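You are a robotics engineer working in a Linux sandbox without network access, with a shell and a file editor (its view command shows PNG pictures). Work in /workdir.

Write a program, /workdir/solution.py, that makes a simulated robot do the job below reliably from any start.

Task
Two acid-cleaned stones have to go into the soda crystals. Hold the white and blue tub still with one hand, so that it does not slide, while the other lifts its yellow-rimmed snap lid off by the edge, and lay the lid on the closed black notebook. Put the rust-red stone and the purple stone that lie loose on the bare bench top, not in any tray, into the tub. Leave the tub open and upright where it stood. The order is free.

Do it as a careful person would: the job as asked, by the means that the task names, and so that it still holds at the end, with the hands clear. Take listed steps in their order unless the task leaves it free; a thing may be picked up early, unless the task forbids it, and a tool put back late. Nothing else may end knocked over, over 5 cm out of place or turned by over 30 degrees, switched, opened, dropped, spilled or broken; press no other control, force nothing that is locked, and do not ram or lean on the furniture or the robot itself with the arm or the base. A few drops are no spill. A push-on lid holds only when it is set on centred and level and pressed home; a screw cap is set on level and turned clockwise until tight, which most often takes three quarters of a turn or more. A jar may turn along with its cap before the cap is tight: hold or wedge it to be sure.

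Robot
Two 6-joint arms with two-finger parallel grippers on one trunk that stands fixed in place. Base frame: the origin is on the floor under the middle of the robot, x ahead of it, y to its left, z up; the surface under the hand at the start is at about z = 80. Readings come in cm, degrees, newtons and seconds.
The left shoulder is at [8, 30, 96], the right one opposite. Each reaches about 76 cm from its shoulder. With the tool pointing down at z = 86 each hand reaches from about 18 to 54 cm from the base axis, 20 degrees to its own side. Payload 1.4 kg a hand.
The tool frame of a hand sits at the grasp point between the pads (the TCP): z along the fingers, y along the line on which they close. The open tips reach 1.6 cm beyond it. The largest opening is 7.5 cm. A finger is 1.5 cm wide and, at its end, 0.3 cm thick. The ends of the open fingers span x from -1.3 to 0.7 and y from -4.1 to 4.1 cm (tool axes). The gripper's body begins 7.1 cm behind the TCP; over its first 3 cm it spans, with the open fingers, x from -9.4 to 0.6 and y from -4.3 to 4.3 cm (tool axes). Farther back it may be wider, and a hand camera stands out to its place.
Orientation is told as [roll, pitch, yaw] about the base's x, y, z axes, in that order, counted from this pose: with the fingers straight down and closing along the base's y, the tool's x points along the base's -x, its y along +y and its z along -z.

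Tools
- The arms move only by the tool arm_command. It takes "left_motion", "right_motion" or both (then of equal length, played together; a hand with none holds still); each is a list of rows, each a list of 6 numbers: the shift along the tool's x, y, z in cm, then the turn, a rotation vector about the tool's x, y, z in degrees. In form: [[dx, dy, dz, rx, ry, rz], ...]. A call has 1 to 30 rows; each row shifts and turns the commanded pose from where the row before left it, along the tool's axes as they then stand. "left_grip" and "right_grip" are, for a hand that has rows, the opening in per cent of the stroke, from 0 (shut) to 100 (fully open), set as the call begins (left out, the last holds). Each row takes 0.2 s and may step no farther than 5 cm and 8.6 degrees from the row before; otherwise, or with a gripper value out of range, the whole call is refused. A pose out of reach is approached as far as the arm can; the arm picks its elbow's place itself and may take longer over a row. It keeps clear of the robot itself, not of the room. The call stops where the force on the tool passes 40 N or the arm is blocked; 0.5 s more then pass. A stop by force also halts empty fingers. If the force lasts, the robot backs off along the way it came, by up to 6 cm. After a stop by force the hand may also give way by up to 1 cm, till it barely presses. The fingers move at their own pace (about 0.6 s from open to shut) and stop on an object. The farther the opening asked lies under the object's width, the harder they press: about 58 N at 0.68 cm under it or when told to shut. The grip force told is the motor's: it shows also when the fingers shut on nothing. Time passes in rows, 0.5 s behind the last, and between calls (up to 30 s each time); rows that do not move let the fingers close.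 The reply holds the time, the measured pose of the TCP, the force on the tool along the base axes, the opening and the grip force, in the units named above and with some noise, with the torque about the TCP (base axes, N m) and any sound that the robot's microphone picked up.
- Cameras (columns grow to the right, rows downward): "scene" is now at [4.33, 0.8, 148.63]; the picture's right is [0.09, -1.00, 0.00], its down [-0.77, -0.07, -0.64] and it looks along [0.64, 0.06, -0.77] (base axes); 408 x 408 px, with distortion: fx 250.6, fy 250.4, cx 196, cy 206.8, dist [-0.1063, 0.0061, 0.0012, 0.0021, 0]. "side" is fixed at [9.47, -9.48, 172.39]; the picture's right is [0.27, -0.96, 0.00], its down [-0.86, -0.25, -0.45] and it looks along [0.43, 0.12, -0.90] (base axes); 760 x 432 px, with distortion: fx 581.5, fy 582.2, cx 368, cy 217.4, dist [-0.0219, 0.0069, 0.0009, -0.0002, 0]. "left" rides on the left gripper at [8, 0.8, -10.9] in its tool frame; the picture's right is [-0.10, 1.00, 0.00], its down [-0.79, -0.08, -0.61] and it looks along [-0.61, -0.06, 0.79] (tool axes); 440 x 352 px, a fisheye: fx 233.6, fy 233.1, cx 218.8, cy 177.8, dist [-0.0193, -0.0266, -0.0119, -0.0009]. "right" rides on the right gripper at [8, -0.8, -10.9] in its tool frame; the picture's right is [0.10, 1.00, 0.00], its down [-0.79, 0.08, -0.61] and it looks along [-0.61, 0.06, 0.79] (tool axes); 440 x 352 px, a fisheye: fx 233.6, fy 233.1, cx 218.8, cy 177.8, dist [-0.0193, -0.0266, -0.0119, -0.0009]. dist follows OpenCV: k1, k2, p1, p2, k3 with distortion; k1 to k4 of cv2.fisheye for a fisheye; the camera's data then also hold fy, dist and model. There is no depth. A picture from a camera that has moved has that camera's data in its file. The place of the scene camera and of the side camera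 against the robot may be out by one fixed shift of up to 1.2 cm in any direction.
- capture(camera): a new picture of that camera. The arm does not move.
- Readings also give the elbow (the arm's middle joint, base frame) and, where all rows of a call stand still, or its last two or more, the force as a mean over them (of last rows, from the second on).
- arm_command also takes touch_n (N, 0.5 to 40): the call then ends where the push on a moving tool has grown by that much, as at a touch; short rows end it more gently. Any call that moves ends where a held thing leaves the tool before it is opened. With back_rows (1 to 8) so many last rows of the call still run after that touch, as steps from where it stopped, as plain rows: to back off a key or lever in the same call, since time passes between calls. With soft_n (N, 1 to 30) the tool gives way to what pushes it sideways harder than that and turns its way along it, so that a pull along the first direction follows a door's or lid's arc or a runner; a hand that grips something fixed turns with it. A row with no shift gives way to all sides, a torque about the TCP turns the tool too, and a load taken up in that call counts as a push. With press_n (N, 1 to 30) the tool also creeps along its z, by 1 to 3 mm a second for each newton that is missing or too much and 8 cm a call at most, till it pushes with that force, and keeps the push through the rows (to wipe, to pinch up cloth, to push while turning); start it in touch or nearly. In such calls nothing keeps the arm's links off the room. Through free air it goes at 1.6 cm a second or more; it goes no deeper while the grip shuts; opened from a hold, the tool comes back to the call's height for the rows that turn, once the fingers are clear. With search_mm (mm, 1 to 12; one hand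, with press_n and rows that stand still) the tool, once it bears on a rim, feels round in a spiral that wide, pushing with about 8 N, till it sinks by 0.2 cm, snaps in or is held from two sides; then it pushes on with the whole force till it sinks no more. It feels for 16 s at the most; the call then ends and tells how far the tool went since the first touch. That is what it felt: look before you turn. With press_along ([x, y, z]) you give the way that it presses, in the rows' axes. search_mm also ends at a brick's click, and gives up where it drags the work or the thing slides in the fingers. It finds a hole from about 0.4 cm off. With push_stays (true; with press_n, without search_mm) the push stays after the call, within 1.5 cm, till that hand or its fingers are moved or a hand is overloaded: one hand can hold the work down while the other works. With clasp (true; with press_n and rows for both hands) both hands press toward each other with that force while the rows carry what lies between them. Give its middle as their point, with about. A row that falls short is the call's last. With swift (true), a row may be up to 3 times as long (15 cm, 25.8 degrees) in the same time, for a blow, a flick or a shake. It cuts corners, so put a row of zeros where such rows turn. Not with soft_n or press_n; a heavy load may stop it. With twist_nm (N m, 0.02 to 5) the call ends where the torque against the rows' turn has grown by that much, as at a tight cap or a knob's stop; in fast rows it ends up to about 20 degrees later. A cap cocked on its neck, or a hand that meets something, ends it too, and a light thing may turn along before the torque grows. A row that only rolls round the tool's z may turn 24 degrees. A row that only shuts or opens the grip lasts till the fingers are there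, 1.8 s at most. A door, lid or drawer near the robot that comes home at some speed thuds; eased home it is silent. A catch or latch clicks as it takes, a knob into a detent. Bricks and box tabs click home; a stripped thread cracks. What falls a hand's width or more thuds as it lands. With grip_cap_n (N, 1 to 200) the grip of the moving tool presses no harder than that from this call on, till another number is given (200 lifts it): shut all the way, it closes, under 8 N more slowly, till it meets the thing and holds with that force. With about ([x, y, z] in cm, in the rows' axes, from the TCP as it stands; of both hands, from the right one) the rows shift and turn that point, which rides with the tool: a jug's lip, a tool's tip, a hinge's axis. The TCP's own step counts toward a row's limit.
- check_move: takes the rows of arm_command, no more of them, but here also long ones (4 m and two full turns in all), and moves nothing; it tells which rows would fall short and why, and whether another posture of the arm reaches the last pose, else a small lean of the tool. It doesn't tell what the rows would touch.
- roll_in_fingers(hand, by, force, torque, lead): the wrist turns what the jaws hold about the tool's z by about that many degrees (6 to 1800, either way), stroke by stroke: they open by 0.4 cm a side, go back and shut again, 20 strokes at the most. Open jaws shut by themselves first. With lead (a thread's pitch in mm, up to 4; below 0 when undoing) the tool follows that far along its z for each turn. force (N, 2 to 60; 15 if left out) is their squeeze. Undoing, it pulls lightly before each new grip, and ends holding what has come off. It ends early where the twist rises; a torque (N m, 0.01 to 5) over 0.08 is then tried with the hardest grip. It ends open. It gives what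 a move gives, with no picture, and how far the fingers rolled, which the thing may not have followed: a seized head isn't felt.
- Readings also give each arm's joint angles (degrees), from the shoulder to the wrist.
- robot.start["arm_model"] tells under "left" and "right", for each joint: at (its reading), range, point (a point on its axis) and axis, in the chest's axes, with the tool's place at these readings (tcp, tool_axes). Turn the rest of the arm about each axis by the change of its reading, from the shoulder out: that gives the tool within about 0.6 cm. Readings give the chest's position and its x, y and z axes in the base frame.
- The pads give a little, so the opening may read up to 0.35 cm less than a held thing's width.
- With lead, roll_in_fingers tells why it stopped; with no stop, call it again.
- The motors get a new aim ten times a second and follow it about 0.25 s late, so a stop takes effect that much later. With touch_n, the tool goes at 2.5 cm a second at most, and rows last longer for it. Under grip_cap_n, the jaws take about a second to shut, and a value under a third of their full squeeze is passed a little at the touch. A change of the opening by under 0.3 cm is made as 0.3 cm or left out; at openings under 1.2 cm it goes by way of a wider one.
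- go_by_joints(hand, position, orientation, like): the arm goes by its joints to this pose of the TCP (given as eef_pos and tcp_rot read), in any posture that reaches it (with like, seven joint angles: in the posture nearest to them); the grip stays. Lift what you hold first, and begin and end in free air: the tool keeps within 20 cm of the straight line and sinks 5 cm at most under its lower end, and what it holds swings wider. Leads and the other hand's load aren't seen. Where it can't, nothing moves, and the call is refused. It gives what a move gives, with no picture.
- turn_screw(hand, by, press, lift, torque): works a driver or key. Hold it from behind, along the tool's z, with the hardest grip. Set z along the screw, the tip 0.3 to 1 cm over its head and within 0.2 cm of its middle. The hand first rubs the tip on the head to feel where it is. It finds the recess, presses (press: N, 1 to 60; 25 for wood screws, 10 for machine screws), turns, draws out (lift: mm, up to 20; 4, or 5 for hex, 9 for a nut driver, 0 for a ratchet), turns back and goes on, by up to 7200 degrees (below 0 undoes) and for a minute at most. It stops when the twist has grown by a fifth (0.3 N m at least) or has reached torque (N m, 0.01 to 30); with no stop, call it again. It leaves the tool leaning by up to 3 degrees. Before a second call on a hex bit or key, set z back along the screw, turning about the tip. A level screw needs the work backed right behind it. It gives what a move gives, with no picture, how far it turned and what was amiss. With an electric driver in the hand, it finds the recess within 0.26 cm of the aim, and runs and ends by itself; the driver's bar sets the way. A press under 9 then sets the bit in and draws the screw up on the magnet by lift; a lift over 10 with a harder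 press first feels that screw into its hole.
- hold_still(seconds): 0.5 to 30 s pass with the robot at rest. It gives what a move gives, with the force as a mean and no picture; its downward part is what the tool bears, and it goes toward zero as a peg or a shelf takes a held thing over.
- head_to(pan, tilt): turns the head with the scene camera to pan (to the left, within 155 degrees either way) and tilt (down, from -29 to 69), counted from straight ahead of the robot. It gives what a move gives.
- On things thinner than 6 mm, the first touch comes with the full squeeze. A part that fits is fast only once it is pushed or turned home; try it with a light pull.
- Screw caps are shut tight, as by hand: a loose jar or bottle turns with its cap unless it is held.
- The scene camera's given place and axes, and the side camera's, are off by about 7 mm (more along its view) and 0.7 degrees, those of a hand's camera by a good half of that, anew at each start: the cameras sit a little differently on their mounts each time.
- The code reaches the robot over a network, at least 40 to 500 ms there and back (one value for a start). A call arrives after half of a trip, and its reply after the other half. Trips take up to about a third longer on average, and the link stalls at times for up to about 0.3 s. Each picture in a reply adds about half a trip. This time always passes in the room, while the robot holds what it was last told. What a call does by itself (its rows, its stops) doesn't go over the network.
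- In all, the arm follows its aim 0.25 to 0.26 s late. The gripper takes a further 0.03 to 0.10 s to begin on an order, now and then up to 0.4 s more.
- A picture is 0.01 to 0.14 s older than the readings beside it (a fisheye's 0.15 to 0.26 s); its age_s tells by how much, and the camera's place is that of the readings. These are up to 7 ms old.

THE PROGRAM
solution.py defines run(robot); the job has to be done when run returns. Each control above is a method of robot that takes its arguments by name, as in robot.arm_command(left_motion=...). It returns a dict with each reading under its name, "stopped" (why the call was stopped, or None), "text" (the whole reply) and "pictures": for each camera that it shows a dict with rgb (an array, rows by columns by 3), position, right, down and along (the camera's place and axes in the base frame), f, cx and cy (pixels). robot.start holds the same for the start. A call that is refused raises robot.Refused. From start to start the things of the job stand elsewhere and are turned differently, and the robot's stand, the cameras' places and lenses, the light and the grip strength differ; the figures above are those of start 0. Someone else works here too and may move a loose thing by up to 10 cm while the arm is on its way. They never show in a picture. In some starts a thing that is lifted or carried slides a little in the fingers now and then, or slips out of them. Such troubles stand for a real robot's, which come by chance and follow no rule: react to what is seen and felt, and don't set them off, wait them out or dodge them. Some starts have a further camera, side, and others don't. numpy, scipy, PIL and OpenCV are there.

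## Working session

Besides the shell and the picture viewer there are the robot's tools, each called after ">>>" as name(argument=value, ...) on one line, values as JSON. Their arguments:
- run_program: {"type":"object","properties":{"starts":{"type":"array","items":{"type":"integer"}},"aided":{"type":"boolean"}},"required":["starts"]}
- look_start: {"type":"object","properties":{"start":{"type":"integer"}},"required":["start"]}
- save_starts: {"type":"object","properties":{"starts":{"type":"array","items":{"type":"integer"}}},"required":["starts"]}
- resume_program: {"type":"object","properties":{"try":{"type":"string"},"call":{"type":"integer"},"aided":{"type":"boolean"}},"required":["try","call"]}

Start 0 reads:
t: 0.0
left_eef_pos: [39.46, 30.07, 88.79]
left_tcp_rot: [-0.4, 0.5, -0.1]
left_ft_force: [-0.2, 1.3, -0.7]
left_ft_torque: [-0.04, -0.01, 0.02]
left_gripper_width: 7.5
left_grip_force: 0.0
left_joint angles: [-0.3, 26.5, 0.0, 93.0, 61.0, 89.6, -0.4]
left_elbow: [19.81, 30.1, 119.6]
right_eef_pos: [39.93, -30.0, 88.43]
right_tcp_rot: [0.4, -0.5, 0.1]
right_ft_force: [-0.5, -0.7, 0.1]
right_ft_torque: [0.04, 0.01, -0.01]
right_gripper_width: 7.5
right_grip_force: 0.1
right_joint angles: [-0.1, 26.8, 0.0, 93.2, 59.5, 89.6, -0.3]
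right_elbow: [19.9, -30.02, 119.6]
chest position: [-0.01, -0.01, 96.0]
chest axes: [[1.0, 0.0, 0.0], [0.0, 1.0, 0.0], [0.0, 0.0, 1.0]]
head pan, tilt: [5.2, 50.2]
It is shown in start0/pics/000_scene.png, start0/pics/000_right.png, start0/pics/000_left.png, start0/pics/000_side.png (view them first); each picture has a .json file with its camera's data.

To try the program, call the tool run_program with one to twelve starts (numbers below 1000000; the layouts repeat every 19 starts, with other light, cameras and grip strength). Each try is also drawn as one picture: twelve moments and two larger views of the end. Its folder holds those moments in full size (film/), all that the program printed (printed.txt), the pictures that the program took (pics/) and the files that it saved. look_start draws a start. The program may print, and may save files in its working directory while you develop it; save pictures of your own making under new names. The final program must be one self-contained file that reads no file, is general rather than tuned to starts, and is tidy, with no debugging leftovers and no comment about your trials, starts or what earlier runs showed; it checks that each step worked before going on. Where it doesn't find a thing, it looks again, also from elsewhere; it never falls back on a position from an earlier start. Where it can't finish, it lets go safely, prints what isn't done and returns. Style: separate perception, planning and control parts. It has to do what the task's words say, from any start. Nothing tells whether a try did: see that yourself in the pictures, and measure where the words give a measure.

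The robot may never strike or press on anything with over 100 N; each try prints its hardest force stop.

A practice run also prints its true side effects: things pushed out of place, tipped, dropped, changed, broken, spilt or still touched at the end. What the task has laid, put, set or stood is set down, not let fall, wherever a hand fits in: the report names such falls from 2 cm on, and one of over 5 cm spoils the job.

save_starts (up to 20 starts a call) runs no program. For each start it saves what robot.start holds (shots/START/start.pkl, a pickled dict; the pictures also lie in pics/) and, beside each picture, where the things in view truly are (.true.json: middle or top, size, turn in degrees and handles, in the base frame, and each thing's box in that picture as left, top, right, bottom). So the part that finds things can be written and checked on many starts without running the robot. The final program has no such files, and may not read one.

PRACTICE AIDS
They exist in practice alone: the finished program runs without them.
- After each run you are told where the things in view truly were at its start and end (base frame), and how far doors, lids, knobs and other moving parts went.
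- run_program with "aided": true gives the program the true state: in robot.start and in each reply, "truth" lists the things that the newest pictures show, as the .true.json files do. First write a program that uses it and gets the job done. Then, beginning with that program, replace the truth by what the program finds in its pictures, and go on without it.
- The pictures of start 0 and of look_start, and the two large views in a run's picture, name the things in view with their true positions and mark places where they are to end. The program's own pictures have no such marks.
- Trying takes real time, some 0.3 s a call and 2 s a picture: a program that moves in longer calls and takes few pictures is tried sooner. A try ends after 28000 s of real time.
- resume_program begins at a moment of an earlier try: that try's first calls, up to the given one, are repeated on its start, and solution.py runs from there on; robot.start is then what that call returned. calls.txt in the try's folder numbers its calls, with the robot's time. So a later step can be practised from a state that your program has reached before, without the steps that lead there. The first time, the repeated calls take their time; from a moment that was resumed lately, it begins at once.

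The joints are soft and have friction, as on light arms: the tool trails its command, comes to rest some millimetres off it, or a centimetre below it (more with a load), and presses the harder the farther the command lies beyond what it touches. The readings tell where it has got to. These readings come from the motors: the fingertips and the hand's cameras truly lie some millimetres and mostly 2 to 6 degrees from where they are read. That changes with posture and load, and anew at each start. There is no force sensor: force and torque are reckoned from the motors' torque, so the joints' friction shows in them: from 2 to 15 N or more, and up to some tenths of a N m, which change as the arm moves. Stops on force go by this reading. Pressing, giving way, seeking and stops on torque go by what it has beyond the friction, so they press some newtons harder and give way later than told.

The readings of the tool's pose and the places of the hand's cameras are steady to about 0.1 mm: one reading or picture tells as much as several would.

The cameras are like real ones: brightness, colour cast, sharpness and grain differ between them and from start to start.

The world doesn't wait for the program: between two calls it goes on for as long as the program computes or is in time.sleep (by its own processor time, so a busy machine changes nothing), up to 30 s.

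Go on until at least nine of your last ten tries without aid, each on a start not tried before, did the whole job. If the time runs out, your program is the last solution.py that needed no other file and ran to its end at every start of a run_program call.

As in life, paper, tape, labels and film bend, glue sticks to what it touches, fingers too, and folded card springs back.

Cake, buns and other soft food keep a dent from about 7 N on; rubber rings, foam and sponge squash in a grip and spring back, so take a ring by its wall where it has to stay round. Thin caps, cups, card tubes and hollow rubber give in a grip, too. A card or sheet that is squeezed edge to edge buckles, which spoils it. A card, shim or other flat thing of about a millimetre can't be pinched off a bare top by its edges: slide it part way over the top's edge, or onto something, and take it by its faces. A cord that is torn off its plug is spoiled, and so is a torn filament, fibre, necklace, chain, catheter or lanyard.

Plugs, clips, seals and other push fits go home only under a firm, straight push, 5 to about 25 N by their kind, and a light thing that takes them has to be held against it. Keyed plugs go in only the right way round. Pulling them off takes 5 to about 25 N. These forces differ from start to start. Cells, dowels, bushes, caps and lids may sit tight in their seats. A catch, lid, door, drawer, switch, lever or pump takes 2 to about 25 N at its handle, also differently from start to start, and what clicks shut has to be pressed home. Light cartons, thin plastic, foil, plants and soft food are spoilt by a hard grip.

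```bash
cd /workdir; ls -laR . | head -50; for f in start0/pics/*.json; do echo $f; cat $f; echo; done; nproc; python3 -c "import cv2, scipy, numpy; print(cv2.__version__, scipy.__version__, numpy.__version__)"
```

```text
.:
total 16
drwxr-xr-x  4 agent agent 4096 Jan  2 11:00 .
drwxr-xr-x 22 root  root  4096 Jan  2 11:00 ..
drwxr-xr-x  2 agent agent 4096 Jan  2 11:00 pics
drwxr-xr-x  3 agent agent 4096 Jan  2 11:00 start0

./pics:
total 8
drwxr-xr-x 2 agent agent 4096 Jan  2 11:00 .
drwxr-xr-x 4 agent agent 4096 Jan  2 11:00 ..

./start0:
total 12
drwxr-xr-x 3 agent agent 4096 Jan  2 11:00 .
drwxr-xr-x 4 agent agent 4096 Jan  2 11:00 ..
drwxr-xr-x 2 agent agent 4096 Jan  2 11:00 pics

./start0/pics:
total 1172
drwxr-xr-x 2 agent agent   4096 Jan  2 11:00 .
drwxr-xr-x 3 agent agent   4096 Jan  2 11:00 ..
-rw-r--r-- 1 agent agent    276 Jan  1  1970 000_left.json
-rw-r--r-- 1 agent agent 203069 Jan  1  1970 000_left.png
-rw-r--r-- 1 agent agent    273 Jan  1  1970 000_right.json
-rw-r--r-- 1 agent agent 201579 Jan  1  1970 000_right.png
-rw-r--r-- 1 agent agent    269 Jan  1  1970 000_scene.json
-rw-r--r-- 1 agent agent 271008 Jan  1  1970 000_scene.png
-rw-r--r-- 1 agent agent    274 Jan  1  1970 000_side.json
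-rw-r--r-- 1 agent agent 488496 Jan  1  1970 000_side.png
start0/pics/000_left.json
{"position": [31.59, 31.13, 99.82], "right": [0.0978, 0.9952, -0.0074], "down": [0.7929, -0.0734, 0.6049], "along": [0.6014, -0.0649, -0.7963], "f": 233.6, "cx": 218.8, "cy": 177.8, "fy": 233.1, "dist": [-0.0193, -0.0266, -0.0119, -0.0009], "model": "fisheye", "age_s": 0.213}
start0/pics/000_right.json
{"position": [31.82, -30.96, 99.3], "right": [-0.1006, 0.9949, 0.0068], "down": [0.7816, 0.0748, 0.6194], "along": [0.6157, 0.0675, -0.7851], "f": 233.6, "cx": 218.8, "cy": 177.8, "fy": 233.1, "dist": [-0.0193, -0.0266, -0.0119, -0.0009], "model": "fisheye", "age_s": 0.21}
start0/pics/000_scene.json
{"position": [4.33, 0.8, 148.63], "right": [0.0898, -0.996, 0.0], "down": [-0.7656, -0.0691, -0.6396], "along": [0.637, 0.0575, -0.7687], "f": 250.6, "cx": 196.0, "cy": 206.8, "fy": 250.4, "dist": [-0.1063, 0.0061, 0.0012, 0.0021, 0], "model": "radial", "age_s": 0.035}
start0/pics/000_side.json
{"position": [9.47, -9.48, 172.39], "right": [0.2742, -0.9617, 0.0], "down": [-0.8609, -0.2455, -0.4456], "along": [0.4285, 0.1222, -0.8952], "f": 581.5, "cx": 368.0, "cy": 217.4, "fy": 582.2, "dist": [-0.0219, 0.0069, 0.0009, -0.0002, 0], "model": "radial", "age_s": 0.058}
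2
4.12.0 1.16.1 2.3.5
```

View /workdir/start0/pics/000_scene.png

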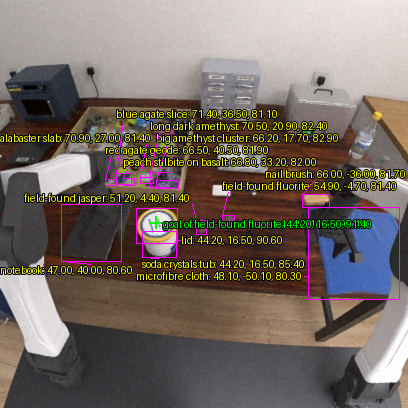

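View /workdir/start0/pics/000_side.png

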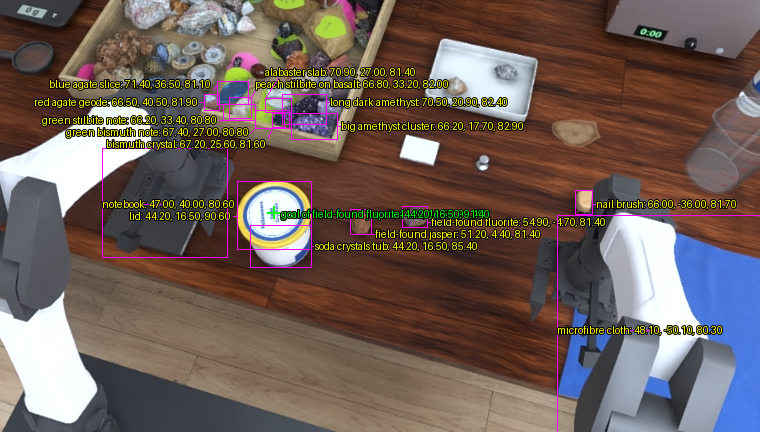

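View /workdir/start0/pics/000_left.png

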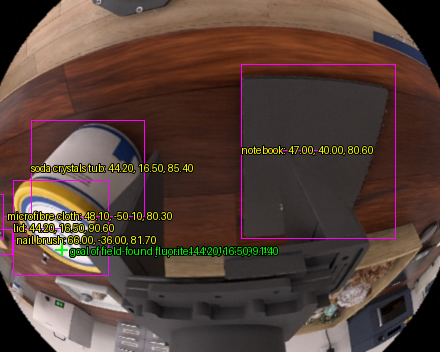

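View /workdir/start0/pics/000_right.png

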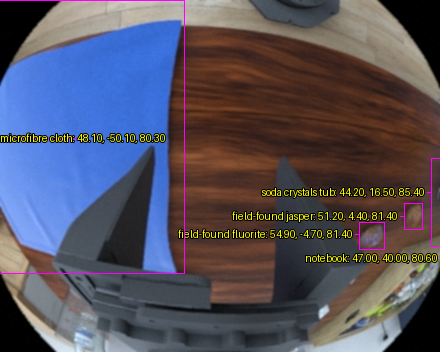

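>>> save_starts(starts=[0,1,2,3,4,5,6,7,8,9,10,11,12,13,14,15,16,17,18])

```text
shots/0: start.pkl, pics/000_scene.true.json, pics/000_right.true.json, pics/000_left.true.json, pics/000_side.true.json
shots/1: start.pkl, pics/000_scene.true.json, pics/000_right.true.json, pics/000_left.true.json, pics/000_side.true.json
shots/2: start.pkl, pics/000_scene.true.json, pics/000_right.true.json, pics/000_left.true.json, pics/000_side.true.json
shots/3: start.pkl, pics/000_scene.true.json, pics/000_right.true.json, pics/000_left.true.json, pics/000_side.true.json
shots/4: start.pkl, pics/000_scene.true.json, pics/000_right.true.json, pics/000_left.true.json, pics/000_side.true.json
shots/5: start.pkl, pics/000_scene.true.json, pics/000_right.true.json, pics/000_left.true.json, pics/000_side.true.json
shots/6: start.pkl, pics/000_scene.true.json, pics/000_right.true.json, pics/000_left.true.json, pics/000_side.true.json
shots/7: start.pkl, pics/000_scene.true.json, pics/000_right.true.json, pics/000_left.true.json, pics/000_side.true.json
shots/8: start.pkl, pics/000_scene.true.json, pics/000_right.true.json, pics/000_left.true.json, pics/000_side.true.json
shots/9: start.pkl, pics/000_scene.true.json, pics/000_right.true.json, pics/000_left.true.json, pics/000_side.true.json
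shots/10: start.pkl, pics/000_scene.true.json, pics/000_right.true.json, pics/000_left.true.json, pics/000_side.true.json
shots/11: start.pkl, pics/000_scene.true.json, pics/000_right.true.json, pics/000_left.true.json, pics/000_side.true.json
shots/12: start.pkl, pics/000_scene.true.json, pics/000_right.true.json, pics/000_left.true.json, pics/000_side.true.json
shots/13: start.pkl, pics/000_scene.true.json, pics/000_right.true.json, pics/000_left.true.json, pics/000_side.true.json
shots/14: start.pkl, pics/000_scene.true.json, pics/000_right.true.json, pics/000_left.true.json, pics/000_side.true.json
shots/15: start.pkl, pics/000_scene.true.json, pics/000_right.true.json, pics/000_left.true.json, pics/000_side.true.json
shots/16: start.pkl, pics/000_scene.true.json, pics/000_right.true.json, pics/000_left.true.json, pics/000_side.true.json
shots/17: start.pkl, pics/000_scene.true.json, pics/000_right.true.json, pics/000_left.true.json, pics/000_side.true.json
shots/18: start.pkl, pics/000_scene.true.json, pics/000_right.true.json, pics/000_left.true.json, pics/000_side.true.json
```

```bash
cd /workdir; ls -R shots/0 shots/1; cat shots/0/pics/000_scene.true.json; echo; python3 -c "
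import pickle
s=pickle.load(open('shots/0/start.pkl','rb'))
for k,v in s.items():
    if k=='pictures':
        for c,p in v.items(): print(c,{a:(b if a!='rgb' else b.shape) for a,b in p.items()})
    else: print(k,repr(v))
"
```

```text
shots/0:
pics
start.pkl

shots/0/pics:
000_left.json
000_left.png
000_left.true.json
000_right.json
000_right.png
000_right.true.json
000_scene.json
000_scene.png
000_scene.true.json
000_side.json
000_side.png
000_side.true.json

shots/1:
pics
start.pkl

shots/1/pics:
000_left.json
000_left.png
000_left.true.json
000_right.json
000_right.png
000_right.true.json
000_scene.json
000_scene.png
000_scene.true.json
000_side.json
000_side.png
000_side.true.json
{"time_s": 0.0, "things": [{"name": "soda crystals tub", "centre": [44.2, 16.5, 85.4], "size": [11.0, 11.0, 10.7], "yaw": 25.0, "tilt": 0, "foot_top_z": [80.0, 90.7], "box": [142, 231, 176, 257]}, {"name": "field-found jasper", "centre": [51.2, 4.4, 81.4], "size": [4.8, 3.5, 2.8], "yaw": -169.0, "tilt": 0, "foot_top_z": [80.0, 82.8], "box": [196, 220, 206, 234]}, {"name": "field-found fluorite", "centre": [54.9, -4.7, 81.4], "size": [4.2, 3.6, 2.8], "yaw": 132.0, "tilt": 0, "foot_top_z": [80.0, 82.8], "box": [222, 215, 234, 225]}, {"name": "lid", "centre": [44.2, 16.5, 90.6], "size": [11.8, 11.8, 1.0], "yaw": 25.0, "tilt": 0, "foot_top_z": [90.1, 91.1], "box": [136, 208, 177, 243]}, {"name": "notebook", "centre": [47.0, 40.0, 80.6], "size": [15.5, 21.0, 1.3], "yaw": -90.0, "tilt": 0, "foot_top_z": [80.0, 81.3], "box": [61, 204, 121, 261]}, {"name": "microfibre cloth", "centre": [48.1, -50.1, 80.3], "corners": [[63.6, -66.3, 80.3], [63.8, -34.0, 80.5], [31.5, -33.1, 80.3], [31.3, -65.5, 80.4]], "top_z": 80.6, "own_corners": [[31.5, -33.1, 80.3], [31.3, -65.5, 80.4], [63.6, -66.3, 80.3],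 [63.8, -34.0, 80.5]], "lies_open": 1.0, "box": [308, 207, 399, 299]}, {"name": "nail brush", "centre": [66.0, -36.0, 81.7], "size": [9.5, 3.6, 3.4], "yaw": -80.0, "tilt": 0, "foot_top_z": [80.0, 83.4], "box": [302, 194, 329, 207]}, {"name": "green stilbite note", "centre": [66.2, 33.4, 80.8], "corners": [[70.4, 33.3, 80.8], [66.1, 36.9, 80.8], [63.4, 34.8, 80.8], [65.4, 30.0, 80.8]], "top_z": 80.8, "own_corners": [[64.0, 36.4, 80.8], [63.9, 30.6, 80.8], [69.1, 31.7, 80.8], [68.8, 35.5, 80.8]], "lies_open": 1.0}, {"name": "peach stilbite on basalt", "centre": [66.8, 33.2, 82.0], "size": [3.4, 6.7, 2.4], "yaw": -90.0, "tilt": 0, "foot_top_z": [80.8, 83.2], "box": [123, 178, 134, 185]}, {"name": "green bismuth note", "centre": [67.4, 27.0, 80.8], "corners": [[70.3, 26.0, 80.8], [67.8, 30.5, 80.9], [63.3, 26.7, 80.9], [67.8, 23.6, 80.8]], "top_z": 80.9, "own_corners": [[65.1, 29.3, 80.9], [64.6, 25.1, 80.8], [69.8, 24.3, 80.8], [69.6, 29.8, 80.8]], "lies_open": 1.0}, {"name": "bismuth crystal", "centre": [67.2, 25.6, 81.6], "size": [2.3, 3.0, 1.5], "yaw": -90.0, "tilt": 0, "foot_top_z": [80.8, 82.4]}, {"name": "red agate geode", "centre": [66.5, 40.5, 81.9], "size": [5.1, 5.3, 2.1], "yaw": -90.0, "tilt": 0, "foot_top_z": [80.8, 82.9], "box": [105, 179, 117, 185]}, {"name": "big amethyst cluster", "centre": [66.2, 17.7, 82.9], "size": [8.9, 6.0, 4.2], "yaw": -90.0, "tilt": 0, "foot_top_z": [80.8, 85.0], "box": [156, 180, 178, 188]}, {"name": "alabaster slab", "centre": [70.9, 27.0, 81.4], "size": [5.1, 2.7, 1.2], "yaw": -90.0, "tilt": 1, "foot_top_z": [80.8, 82.0], "box": [140, 177, 153, 183]}, {"name": "long dark amethyst", "centre": [70.5, 20.9, 82.4], "size": [8.5, 6.8, 3.2], "yaw": -90.0, "tilt": 0, "foot_top_z": [80.8, 84.0], "box": [150, 172, 169, 187]}, {"name": "blue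 agate slice", "centre": [71.4, 36.5, 81.1], "size": [4.9, 6.4, 0.5], "yaw": -90.0, "tilt": 0, "foot_top_z": [80.8, 81.3], "box": [116, 173, 131, 184]}]}
stopped None
text 't: 0.0\nleft_eef_pos: [39.46, 30.07, 88.79]\nleft_tcp_rot: [-0.4, 0.5, -0.1]\nleft_ft_force: [-0.2, 1.3, -0.7]\nleft_ft_torque: [-0.04, -0.01, 0.02]\nleft_gripper_width: 7.5\nleft_grip_force: 0.0\nleft_joint angles: [-0.3, 26.5, 0.0, 93.0, 61.0, 89.6, -0.4]\nleft_elbow: [19.81, 30.1, 119.6]\nright_eef_pos: [39.93, -30.0, 88.43]\nright_tcp_rot: [0.4, -0.5, 0.1]\nright_ft_force: [-0.5, -0.7, 0.1]\nright_ft_torque: [0.04, 0.01, -0.01]\nright_gripper_width: 7.5\nright_grip_force: 0.1\nright_joint angles: [-0.1, 26.8, 0.0, 93.2, 59.5, 89.6, -0.3]\nright_elbow: [19.9, -30.02, 119.6]\nchest position: [-0.01, -0.01, 96.0]\nchest axes: [[1.0, 0.0, 0.0], [0.0, 1.0, 0.0], [0.0, 0.0, 1.0]]\nhead pan, tilt: [5.2, 50.2]'
t 0.0
left_eef_pos [39.46, 30.07, 88.79]
left_tcp_rot [-0.4, 0.5, -0.1]
left_ft_force [-0.2, 1.3, -0.7]
left_ft_torque [-0.04, -0.01, 0.02]
left_gripper_width 7.5
left_grip_force 0.0
left_joint angles [-0.3, 26.5, 0.0, 93.0, 61.0, 89.6, -0.4]
left_elbow [19.81, 30.1, 119.6]
right_eef_pos [39.93, -30.0, 88.43]
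right_tcp_rot [0.4, -0.5, 0.1]
right_ft_force [-0.5, -0.7, 0.1]
right_ft_torque [0.04, 0.01, -0.01]
right_gripper_width 7.5
right_grip_force 0.1
right_joint angles [-0.1, 26.8, 0.0, 93.2, 59.5, 89.6, -0.3]
right_elbow [19.9, -30.02, 119.6]
chest position [-0.01, -0.01, 96.0]
chest axes [[1.0, 0.0, 0.0], [0.0, 1.0, 0.0], [0.0, 0.0, 1.0]]
head pan, tilt [5.2, 50.2]
scene {'position': array([  4.33,   0.8 , 148.63]), 'right': array([ 0.0898, -0.996 ,  0.    ]), 'down': array([-0.7656, -0.0691, -0.6396]), 'along': array([ 0.637 ,  0.0575, -0.7687]), 'f': 250.6, 'cx': 196.0, 'cy': 206.8, 'fy': 250.4, 'dist': array([-0.1063,  0.0061,  0.0012,  0.0021,  0.    ]), 'model': 'radial', 'age_s': 0.035, 'rgb': (408, 408, 3)}
right {'position': array([ 31.82, -30.96,  99.3 ]), 'right': array([-0.1006,  0.9949,  0.0068]), 'down': array([0.7816, 0.0748, 0.6194]), 'along': array([ 0.6157,  0.0675, -0.7851]), 'f': 233.6, 'cx': 218.8, 'cy': 177.8, 'fy': 233.1, 'dist': array([-0.0193, -0.0266, -0.0119, -0.0009]), 'model': 'fisheye', 'age_s': 0.21, 'rgb': (352, 440, 3)}
left {'position': array([31.59, 31.13, 99.82]), 'right': array([ 0.0978,  0.9952, -0.0074]), 'down': array([ 0.7929, -0.0734,  0.6049]), 'along': array([ 0.6014, -0.0649, -0.7963]), 'f': 233.6, 'cx': 218.8, 'cy': 177.8, 'fy': 233.1, 'dist': array([-0.0193, -0.0266, -0.0119, -0.0009]), 'model': 'fisheye', 'age_s': 0.213, 'rgb': (352, 440, 3)}
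side {'position': array([  9.47,  -9.48, 172.39]), 'right': array([ 0.2742, -0.9617,  0.    ]), 'down': array([-0.8609, -0.2455, -0.4456]), 'along': array([ 0.4285,  0.1222, -0.8952]), 'f': 581.5, 'cx': 368.0, 'cy': 217.4, 'fy': 582.2, 'dist': array([-0.0219,  0.0069,  0.0009, -0.0002,  0.    ]), 'model': 'radial', 'age_s': 0.058, 'rgb': (432, 760, 3)}
arm_model {'left': {'at': [-0.29, 26.53, 0.0, 92.95, 61.02, 89.59, -0.36], 'range': [[-148.0, 173.0], [-88.0, 118.0], [0.0, 0.0], [2.0, 175.0], [-88.0, 88.0], [2.0, 178.0], [-118.0, 118.0]], 'point': [[6.0, 30.0, -4.09], [8.0, 30.01, 0.0], [8.0, 30.01, 0.0], [19.79, 30.07, 23.62], [44.07, 30.19, 16.79], [47.96, 30.21, 9.35], [43.98, 30.17, 5.86]], 'axis': [[0.0, 0.0, -1.0], [-0.0051, 1.0, 0.0], [0.0, 0.0, 0.0], [-0.0051, 1.0, 0.0], [-0.0051, 1.0, 0.0], [1.0, 0.0051, -0.0087], [0.0087, 0.0072, 0.9999]], 'slides': [False, False, False, False, False, False, False], 'tcp': [39.46, 30.08, -7.2], 'tool_axes': [[-1.0, 0.0011, 0.0087], [0.0011, 1.0, -0.0072], [-0.0087, -0.0072, -0.9999]]}, 'right': {'at': [-0.12, 26.76, 0.0, 93.24, 59.47, 89.59, -0.26], 'range': [[-148.0, 173.0], [-88.0, 118.0], [0.0, 0.0], [2.0, 175.0], [-88.0, 88.0], [2.0, 178.0], [-118.0, 118.0]], 'point': [[6.0, -30.0, -4.09], [8.0, -30.0, 0.0], [8.0, -30.0, 0.0], [19.89, -30.03, 23.57], [44.11, -30.08, 16.52], [48.12, -30.09, 9.15], [44.21, -30.06, 5.59]], 'axis': [[0.0, 0.0, 1.0], [0.0021, 1.0, 0.0], [0.0, 0.0, 0.0], [0.0021, 1.0, 0.0], [0.0021, 1.0, 0.0], [-1.0, 0.0021, -0.0092], [0.0092, 0.0071, -0.9999]], 'slides': [False, False, False, False, False, False, False], 'tcp': [39.93, -29.97, -7.55], 'tool_axes': [[-1.0, -0.0023, -0.0092], [-0.0024, 1.0, 0.0071], [0.0092, 0.0071, -0.9999]]}}
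```

```bash
cd /workdir; cat > tbl.py <<'E'
import json,glob,pickle,sys,os
for i in sorted(int(x) for x in os.listdir('shots')):
    s=pickle.load(open(f'shots/{i}/start.pkl','rb'))
    T={}
    for f in glob.glob(f'shots/{i}/pics/*.true.json'):
        for t in json.load(open(f))['things']: T[t['name']]=t
    print('==',i,list(s['pictures']),s['left_eef_pos'],s['right_eef_pos'],s['head pan, tilt'],s['chest position'], s['pictures']['scene']['position'],s['pictures']['scene']['f'],s['pictures']['scene']['rgb'].shape)
    for n in ['soda crystals tub','lid','field-found jasper','field-found fluorite','notebook']:
        t=T.get(n)
        print('   ',n,t and (t['centre'],t['size'],t['yaw'],t['foot_top_z']))
    print('    others',[(n,t['centre']) for n,t in T.items() if n not in ['soda crystals tub','lid','field-found jasper','field-found fluorite','notebook'] and t['centre'][0]<66])
E
python3 tbl.py
```

```text
== 0 ['scene', 'right', 'left', 'side'] [39.46, 30.07, 88.79] [39.93, -30.0, 88.43] [5.2, 50.2] [-0.01, -0.01, 96.0] [  4.33   0.8  148.63] 250.6 (408, 408, 3)
    soda crystals tub ([44.2, 16.5, 85.4], [11.0, 11.0, 10.7], 25.0, [80.0, 90.7])
    lid ([44.2, 16.5, 90.6], [11.8, 11.8, 1.0], 25.0, [90.1, 91.1])
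    field-found jasper ([51.2, 4.4, 81.4], [4.8, 3.5, 2.8], -169.0, [80.0, 82.8])
    field-found fluorite ([54.9, -4.7, 81.4], [4.2, 3.6, 2.8], 132.0, [80.0, 82.8])
    notebook ([47.0, 40.0, 80.6], [15.5, 21.0, 1.3], -90.0, [80.0, 81.3])
    others [('microfibre cloth', [48.1, -50.1, 80.3])]
== 1 ['scene', 'right', 'left', 'side'] [39.78, 30.1, 88.54] [39.69, -30.3, 88.43] [5.9, 52.6] [-0.0, 0.01, 96.0] [  4.03   0.9  148.26] 233.2 (408, 408, 3)
    soda crystals tub ([63.1, 11.7, 85.4], [11.0, 11.0, 10.7], 165.0, [80.0, 90.7])
    lid ([63.1, 11.7, 90.6], [11.8, 11.8, 1.0], 165.0, [90.1, 91.1])
    field-found jasper ([53.4, -0.3, 81.4], [4.8, 3.5, 2.8], -44.0, [80.0, 82.8])
    field-found fluorite ([66.5, -15.5, 81.4], [4.2, 3.6, 2.8], -166.0, [80.0, 82.8])
    notebook ([57.0, 40.0, 80.6], [15.5, 21.0, 1.3], -90.0, [80.0, 81.3])
    others [('microfibre cloth', [58.1, -50.1, 80.3])]
== 2 ['scene', 'right', 'left', 'side'] [39.77, 29.99, 88.45] [39.69, -30.0, 88.36] [-14.8, 46.6] [0.01, 0.01, 96.01] [  4.47  -2.4  149.21] 228.8 (408, 408, 3)
    soda crystals tub ([42.9, -0.4, 85.4], [11.0, 11.0, 10.7], 160.0, [80.0, 90.7])
    lid ([42.9, -0.4, 90.6], [11.8, 11.8, 1.0], 160.0, [90.1, 91.1])
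    field-found jasper ([56.8, -21.0, 81.4], [4.8, 3.5, 2.8], -24.0, [80.0, 82.8])
    field-found fluorite ([57.6, 2.6, 81.4], [4.2, 3.6, 2.8], 76.0, [80.0, 82.8])
    notebook ([47.0, 30.0, 80.6], [15.5, 21.0, 1.3], -90.0, [80.0, 81.3])
    others []
== 3 ['scene', 'right', 'left', 'side'] [39.77, 30.09, 88.57] [39.3, -29.75, 88.42] [17.2, 64.4] [-0.02, -0.02, 96.02] [  2.1    2.08 146.65] 240.5 (408, 408, 3)
    soda crystals tub ([43.7, 14.2, 85.4], [11.0, 11.0, 10.7], 67.0, [80.0, 90.7])
    lid ([43.7, 14.2, 90.6], [11.8, 11.8, 1.0], 67.0, [90.1, 91.1])
    field-found jasper ([49.1, -1.0, 81.4], [4.8, 3.5, 2.8], 33.0, [80.0, 82.8])
    field-found fluorite ([67.0, -2.7, 81.4], [4.2, 3.6, 2.8], 14.0, [80.0, 82.8])
    notebook ([52.0, 35.0, 80.6], [15.5, 21.0, 1.3], -90.0, [80.0, 81.3])
    others [('microfibre cloth', [53.1, -55.1, 80.3])]
== 4 ['scene', 'right', 'left', 'side'] [39.31, 29.77, 88.83] [39.76, -30.28, 88.43] [-0.5, 49.7] [0.0, -0.02, 96.0] [ 4.4300e+00 -8.0000e-02  1.4871e+02] 226.4 (408, 408, 3)
    soda crystals tub ([53.0, 16.8, 85.4], [11.0, 11.0, 10.7], -8.0, [80.0, 90.7])
    lid ([53.0, 16.8, 90.6], [11.8, 11.8, 1.0], -8.0, [90.1, 91.1])
    field-found jasper ([43.3, -9.4, 81.4], [4.8, 3.5, 2.8], 131.0, [80.0, 82.8])
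    field-found fluorite ([64.4, -7.5, 81.4], [4.2, 3.6, 2.8], -88.0, [80.0, 82.8])
    notebook ([47.0, 35.0, 80.6], [15.5, 21.0, 1.3], -90.0, [80.0, 81.3])
    others [('microfibre cloth', [48.1, -55.1, 80.3]), ('small bismuth bar', [65.3, 19.9, 81.2])]
== 5 ['scene', 'right', 'left', 'side'] [39.74, 29.94, 88.51] [39.87, -30.31, 88.44] [2.8, 60.5] [-0.0, 0.0, 95.98] [  2.99   0.36 147.14] 232.6 (408, 408, 3)
    soda crystals tub ([50.1, 11.1, 85.4], [11.0, 11.0, 10.7], 61.0, [80.0, 90.7])
    lid ([50.1, 11.1, 90.6], [11.8, 11.8, 1.0], 61.0, [90.1, 91.1])
    field-found jasper ([56.7, -3.5, 81.4], [4.8, 3.5, 2.8], 47.0, [80.0, 82.8])
    field-found fluorite ([64.0, -15.4, 81.4], [4.2, 3.6, 2.8], 74.0, [80.0, 82.8])
    notebook ([52.0, 35.0, 80.6], [15.5, 21.0, 1.3], -90.0, [80.0, 81.3])
    others [('microfibre cloth', [53.1, -55.1, 80.3])]
== 6 ['scene', 'right', 'left', 'side'] [39.91, 29.95, 88.47] [39.63, -30.15, 88.41] [10.2, 50.9] [-0.02, 0.0, 96.0] [  4.15   1.57 148.54] 245.5 (408, 408, 3)
    soda crystals tub ([64.0, 15.7, 85.4], [11.0, 11.0, 10.7], 73.0, [80.0, 90.7])
    lid ([64.0, 15.7, 90.6], [11.8, 11.8, 1.0], 73.0, [90.1, 91.1])
    field-found jasper ([58.4, 1.6, 81.4], [4.8, 3.5, 2.8], 88.0, [80.0, 82.8])
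    field-found fluorite ([68.9, -12.8, 81.4], [4.2, 3.6, 2.8], 9.0, [80.0, 82.8])
    notebook ([57.0, 35.0, 80.6], [15.5, 21.0, 1.3], -90.0, [80.0, 81.3])
    others [('microfibre cloth', [58.1, -55.1, 80.3])]
== 7 ['scene', 'right', 'left', 'side'] [39.81, 29.92, 88.54] [39.71, -29.71, 88.43] [-5.6, 55.4] [0.01, -0.01, 96.0] [  3.67  -0.81 147.85] 258.9 (408, 408, 3)
    soda crystals tub ([39.9, 8.7, 85.4], [11.0, 11.0, 10.7], 110.0, [80.0, 90.7])
    lid ([39.9, 8.7, 90.6], [11.8, 11.8, 1.0], 110.0, [90.1, 91.1])
    field-found jasper ([39.1, -8.9, 81.4], [4.8, 3.5, 2.8], -33.0, [80.0, 82.8])
    field-found fluorite ([46.1, -4.0, 81.4], [4.2, 3.6, 2.8], -136.0, [80.0, 82.8])
    notebook ([47.0, 40.0, 80.6], [15.5, 21.0, 1.3], -90.0, [80.0, 81.3])
    others [('microfibre cloth', [48.1, -50.1, 80.3])]
== 8 ['scene', 'right', 'left', 'side'] [39.77, 29.95, 88.5] [39.77, -30.02, 88.41] [-15.7, 44.7] [0.01, 0.0, 95.99] [  4.62  -2.59 149.52] 258.0 (408, 408, 3)
    soda crystals tub ([49.1, 3.1, 85.4], [11.0, 11.0, 10.7], -16.0, [80.0, 90.7])
    lid ([49.1, 3.1, 90.6], [11.8, 11.8, 1.0], -16.0, [90.1, 91.1])
    field-found jasper ([47.5, -15.0, 81.4], [4.8, 3.5, 2.8], 105.0, [80.0, 82.8])
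    field-found fluorite ([68.7, -11.7, 81.4], [4.2, 3.6, 2.8], 174.0, [80.0, 82.8])
    notebook ([52.0, 35.0, 80.6], [15.5, 21.0, 1.3], -90.0, [80.0, 81.3])
    others [('microfibre cloth', [53.1, -55.1, 80.3])]
== 9 ['scene', 'right', 'left', 'side'] [30.59, 29.8, 88.58] [39.95, -30.0, 88.59] [19.2, 63.1] [-0.01, -0.0, 95.99] [  2.22   2.37 146.81] 234.0 (408, 408, 3)
    soda crystals tub ([45.1, 21.9, 85.4], [11.0, 11.0, 10.7], 98.0, [80.0, 90.7])
    lid ([45.1, 21.9, 90.6], [11.8, 11.8, 1.0], 98.0, [90.1, 91.1])
    field-found jasper ([54.9, 7.0, 81.4], [4.8, 3.5, 2.8], 76.0, [80.0, 82.8])
    field-found fluorite ([62.6, -11.4, 81.4], [4.2, 3.6, 2.8], 26.0, [80.0, 82.8])
    notebook ([52.0, 40.0, 80.6], [15.5, 21.0, 1.3], -90.0, [80.0, 81.3])
    others [('microfibre cloth', [53.1, -50.1, 80.3])]
== 10 ['scene', 'right', 'left', 'side'] [39.45, 30.02, 89.39] [39.67, -30.05, 88.48] [4.5, 63.2] [-0.01, 0.01, 96.0] [  2.57   0.57 146.79] 226.9 (408, 408, 3)
    soda crystals tub ([50.5, 13.0, 85.4], [11.0, 11.0, 10.7], 133.0, [80.0, 90.7])
    lid ([50.5, 13.0, 90.6], [11.8, 11.8, 1.0], 133.0, [90.1, 91.1])
    field-found jasper ([55.6, -19.7, 81.4], [4.8, 3.5, 2.8], -109.0, [80.0, 82.8])
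    field-found fluorite ([54.9, -7.2, 81.4], [4.2, 3.6, 2.8], 121.0, [80.0, 82.8])
    notebook ([52.0, 30.0, 80.6], [15.5, 21.0, 1.3], -90.0, [80.0, 81.3])
    others [('microfibre cloth', [53.1, -60.1, 80.3])]
== 11 ['scene', 'right', 'left', 'side'] [39.68, 30.04, 88.52] [39.63, -30.29, 88.44] [13.6, 50.6] [-0.01, -0.0, 96.01] [  4.07   2.11 148.58] 226.3 (408, 408, 3)
    soda crystals tub ([43.7, 12.3, 85.4], [11.0, 11.0, 10.7], 16.0, [80.0, 90.7])
    lid ([43.7, 12.3, 90.6], [11.8, 11.8, 1.0], 16.0, [90.1, 91.1])
    field-found jasper ([48.4, -4.9, 81.4], [4.8, 3.5, 2.8], 146.0, [80.0, 82.8])
    field-found fluorite ([61.6, 9.1, 81.4], [4.2, 3.6, 2.8], 29.0, [80.0, 82.8])
    notebook ([52.0, 40.0, 80.6], [15.5, 21.0, 1.3], -90.0, [80.0, 81.3])
    others [('microfibre cloth', [53.1, -50.1, 80.3])]
== 12 ['scene', 'right', 'left', 'side'] [39.93, 29.91, 89.69] [39.81, -30.02, 88.51] [5.5, 48.4] [-0.0, -0.01, 95.99] [  4.54   0.88 148.93] 229.0 (408, 408, 3)
    soda crystals tub ([44.1, 16.7, 85.4], [11.0, 11.0, 10.7], 76.0, [80.0, 90.7])
    lid ([44.1, 16.7, 90.6], [11.8, 11.8, 1.0], 76.0, [90.1, 91.1])
    field-found jasper ([37.5, -9.1, 81.4], [4.8, 3.5, 2.8], -104.0, [80.0, 82.8])
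    field-found fluorite ([52.9, -5.7, 81.4], [4.2, 3.6, 2.8], 117.0, [80.0, 82.8])
    notebook ([47.0, 35.0, 80.6], [15.5, 21.0, 1.3], -90.0, [80.0, 81.3])
    others [('microfibre cloth', [48.1, -55.1, 80.3]), ('small bismuth bar', [65.3, 19.9, 81.2])]
== 13 ['scene', 'right', 'left', 'side'] [39.47, 30.29, 88.77] [39.62, -30.19, 88.39] [11.6, 61.7] [-0.0, 0.0, 96.01] [  2.67   1.49 146.98] 232.3 (408, 408, 3)
    soda crystals tub ([46.9, -0.1, 85.4], [11.0, 11.0, 10.7], -171.0, [80.0, 90.7])
    lid ([46.9, -0.1, 90.6], [11.8, 11.8, 1.0], -171.0, [90.1, 91.1])
    field-found jasper ([58.6, -0.6, 81.4], [4.8, 3.5, 2.8], 86.0, [80.0, 82.8])
    field-found fluorite ([67.3, -2.0, 81.4], [4.2, 3.6, 2.8], -122.0, [80.0, 82.8])
    notebook ([52.0, 35.0, 80.6], [15.5, 21.0, 1.3], -90.0, [80.0, 81.3])
    others [('microfibre cloth', [53.1, -55.1, 80.3])]
== 14 ['scene', 'right', 'left', 'side'] [39.84, 30.0, 88.54] [39.42, -30.07, 88.48] [2.3, 63.6] [-0.01, -0.0, 96.01] [  2.53   0.28 146.74] 251.3 (408, 408, 3)
    soda crystals tub ([43.0, 12.3, 85.4], [11.0, 11.0, 10.7], -30.0, [80.0, 90.7])
    lid ([43.0, 12.3, 90.6], [11.8, 11.8, 1.0], -30.0, [90.1, 91.1])
    field-found jasper ([56.7, -13.6, 81.4], [4.8, 3.5, 2.8], -64.0, [80.0, 82.8])
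    field-found fluorite ([55.1, -1.2, 81.4], [4.2, 3.6, 2.8], 47.0, [80.0, 82.8])
    notebook ([52.0, 35.0, 80.6], [15.5, 21.0, 1.3], -90.0, [80.0, 81.3])
    others [('microfibre cloth', [53.1, -55.1, 80.3])]
== 15 ['scene', 'right', 'left', 'side'] [39.65, 29.95, 88.43] [39.71, -30.27, 88.36] [1.7, 45.7] [0.01, 0.01, 96.01] [  4.88   0.28 149.36] 250.0 (408, 408, 3)
    soda crystals tub ([55.7, 6.6, 85.4], [11.0, 11.0, 10.7], -178.0, [80.0, 90.7])
    lid ([55.7, 6.6, 90.6], [11.8, 11.8, 1.0], -178.0, [90.1, 91.1])
    field-found jasper ([58.2, -5.6, 81.4], [4.8, 3.5, 2.8], 172.0, [80.0, 82.8])
    field-found fluorite ([62.9, -13.7, 81.4], [4.2, 3.6, 2.8], -168.0, [80.0, 82.8])
    notebook ([52.0, 30.0, 80.6], [15.5, 21.0, 1.3], -90.0, [80.0, 81.3])
    others [('microfibre cloth', [53.1, -60.1, 80.3])]
== 16 ['scene', 'right', 'left', 'side'] [39.74, 29.75, 88.41] [39.81, -30.23, 88.34] [-5.2, 59.9] [-0.01, 0.0, 96.02] [  3.05  -0.7  147.22] 245.7 (408, 408, 3)
    soda crystals tub ([43.9, 0.2, 85.4], [11.0, 11.0, 10.7], 39.0, [80.0, 90.7])
    lid ([43.9, 0.2, 90.6], [11.8, 11.8, 1.0], 39.0, [90.1, 91.1])
    field-found jasper ([48.9, -12.2, 81.4], [4.8, 3.5, 2.8], -157.0, [80.0, 82.8])
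    field-found fluorite ([62.3, -3.4, 81.4], [4.2, 3.6, 2.8], 168.0, [80.0, 82.8])
    notebook ([47.0, 30.0, 80.6], [15.5, 21.0, 1.3], -90.0, [80.0, 81.3])
    others [('small bismuth bar', [65.3, 14.9, 81.2]), ('microfibre cloth', [48.1, -60.1, 80.3])]
== 17 ['scene', 'right', 'left', 'side'] [39.74, 30.19, 88.5] [39.4, -29.94, 88.4] [2.8, 49.8] [0.01, 0.0, 95.99] [  4.41   0.43 148.7 ] 245.0 (408, 408, 3)
    soda crystals tub ([42.3, 13.0, 85.4], [11.0, 11.0, 10.7], 176.0, [80.0, 90.7])
    lid ([42.3, 13.0, 90.6], [11.8, 11.8, 1.0], 176.0, [90.1, 91.1])
    field-found jasper ([46.5, -10.2, 81.4], [4.8, 3.5, 2.8], -144.0, [80.0, 82.8])
    field-found fluorite ([64.1, -12.4, 81.4], [4.2, 3.6, 2.8], 164.0, [80.0, 82.8])
    notebook ([52.0, 35.0, 80.6], [15.5, 21.0, 1.3], -90.0, [80.0, 81.3])
    others [('microfibre cloth', [53.1, -55.1, 80.3])]
== 18 ['scene', 'right', 'left', 'side'] [39.65, 29.9, 88.47] [39.36, -29.76, 88.41] [19.3, 52.5] [-0.01, -0.0, 96.0] [  3.6    2.88 148.29] 249.4 (408, 408, 3)
    soda crystals tub ([56.3, 14.1, 85.4], [11.0, 11.0, 10.7], 68.0, [80.0, 90.7])
    lid ([56.3, 14.1, 90.6], [11.8, 11.8, 1.0], 68.0, [90.1, 91.1])
    field-found jasper ([54.2, 0.4, 81.4], [4.8, 3.5, 2.8], 60.0, [80.0, 82.8])
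    field-found fluorite ([62.7, -3.9, 81.4], [4.2, 3.6, 2.8], -20.0, [80.0, 82.8])
    notebook ([52.0, 40.0, 80.6], [15.5, 21.0, 1.3], -90.0, [80.0, 81.3])
    others [('microfibre cloth', [53.1, -50.1, 80.3])]
```

```bash
cd /workdir; mkdir -p v; cat > mont.py <<'E'
import pickle,cv2,numpy as np,sys
def load(i): return pickle.load(open(f'shots/{i}/start.pkl','rb'))
ims=[]
for i in range(19):
    im=load(i)['pictures']['scene']['rgb'][...,::-1].copy()
    im=cv2.resize(im,(816,816),interpolation=cv2.INTER_CUBIC)[120:680]
    cv2.putText(im,str(i),(10,30),0,1,(0,255,255),2)
    ims.append(im)
ims.append(ims[0]*0)
for k in range(5):
    a=ims[4*k:4*k+4]
    cv2.imwrite(f'v/m{k}.png',np.vstack([np.hstack(a[:2]),np.hstack(a[2:])]))
E
python3 mont.py
```

```text
(no output)
```

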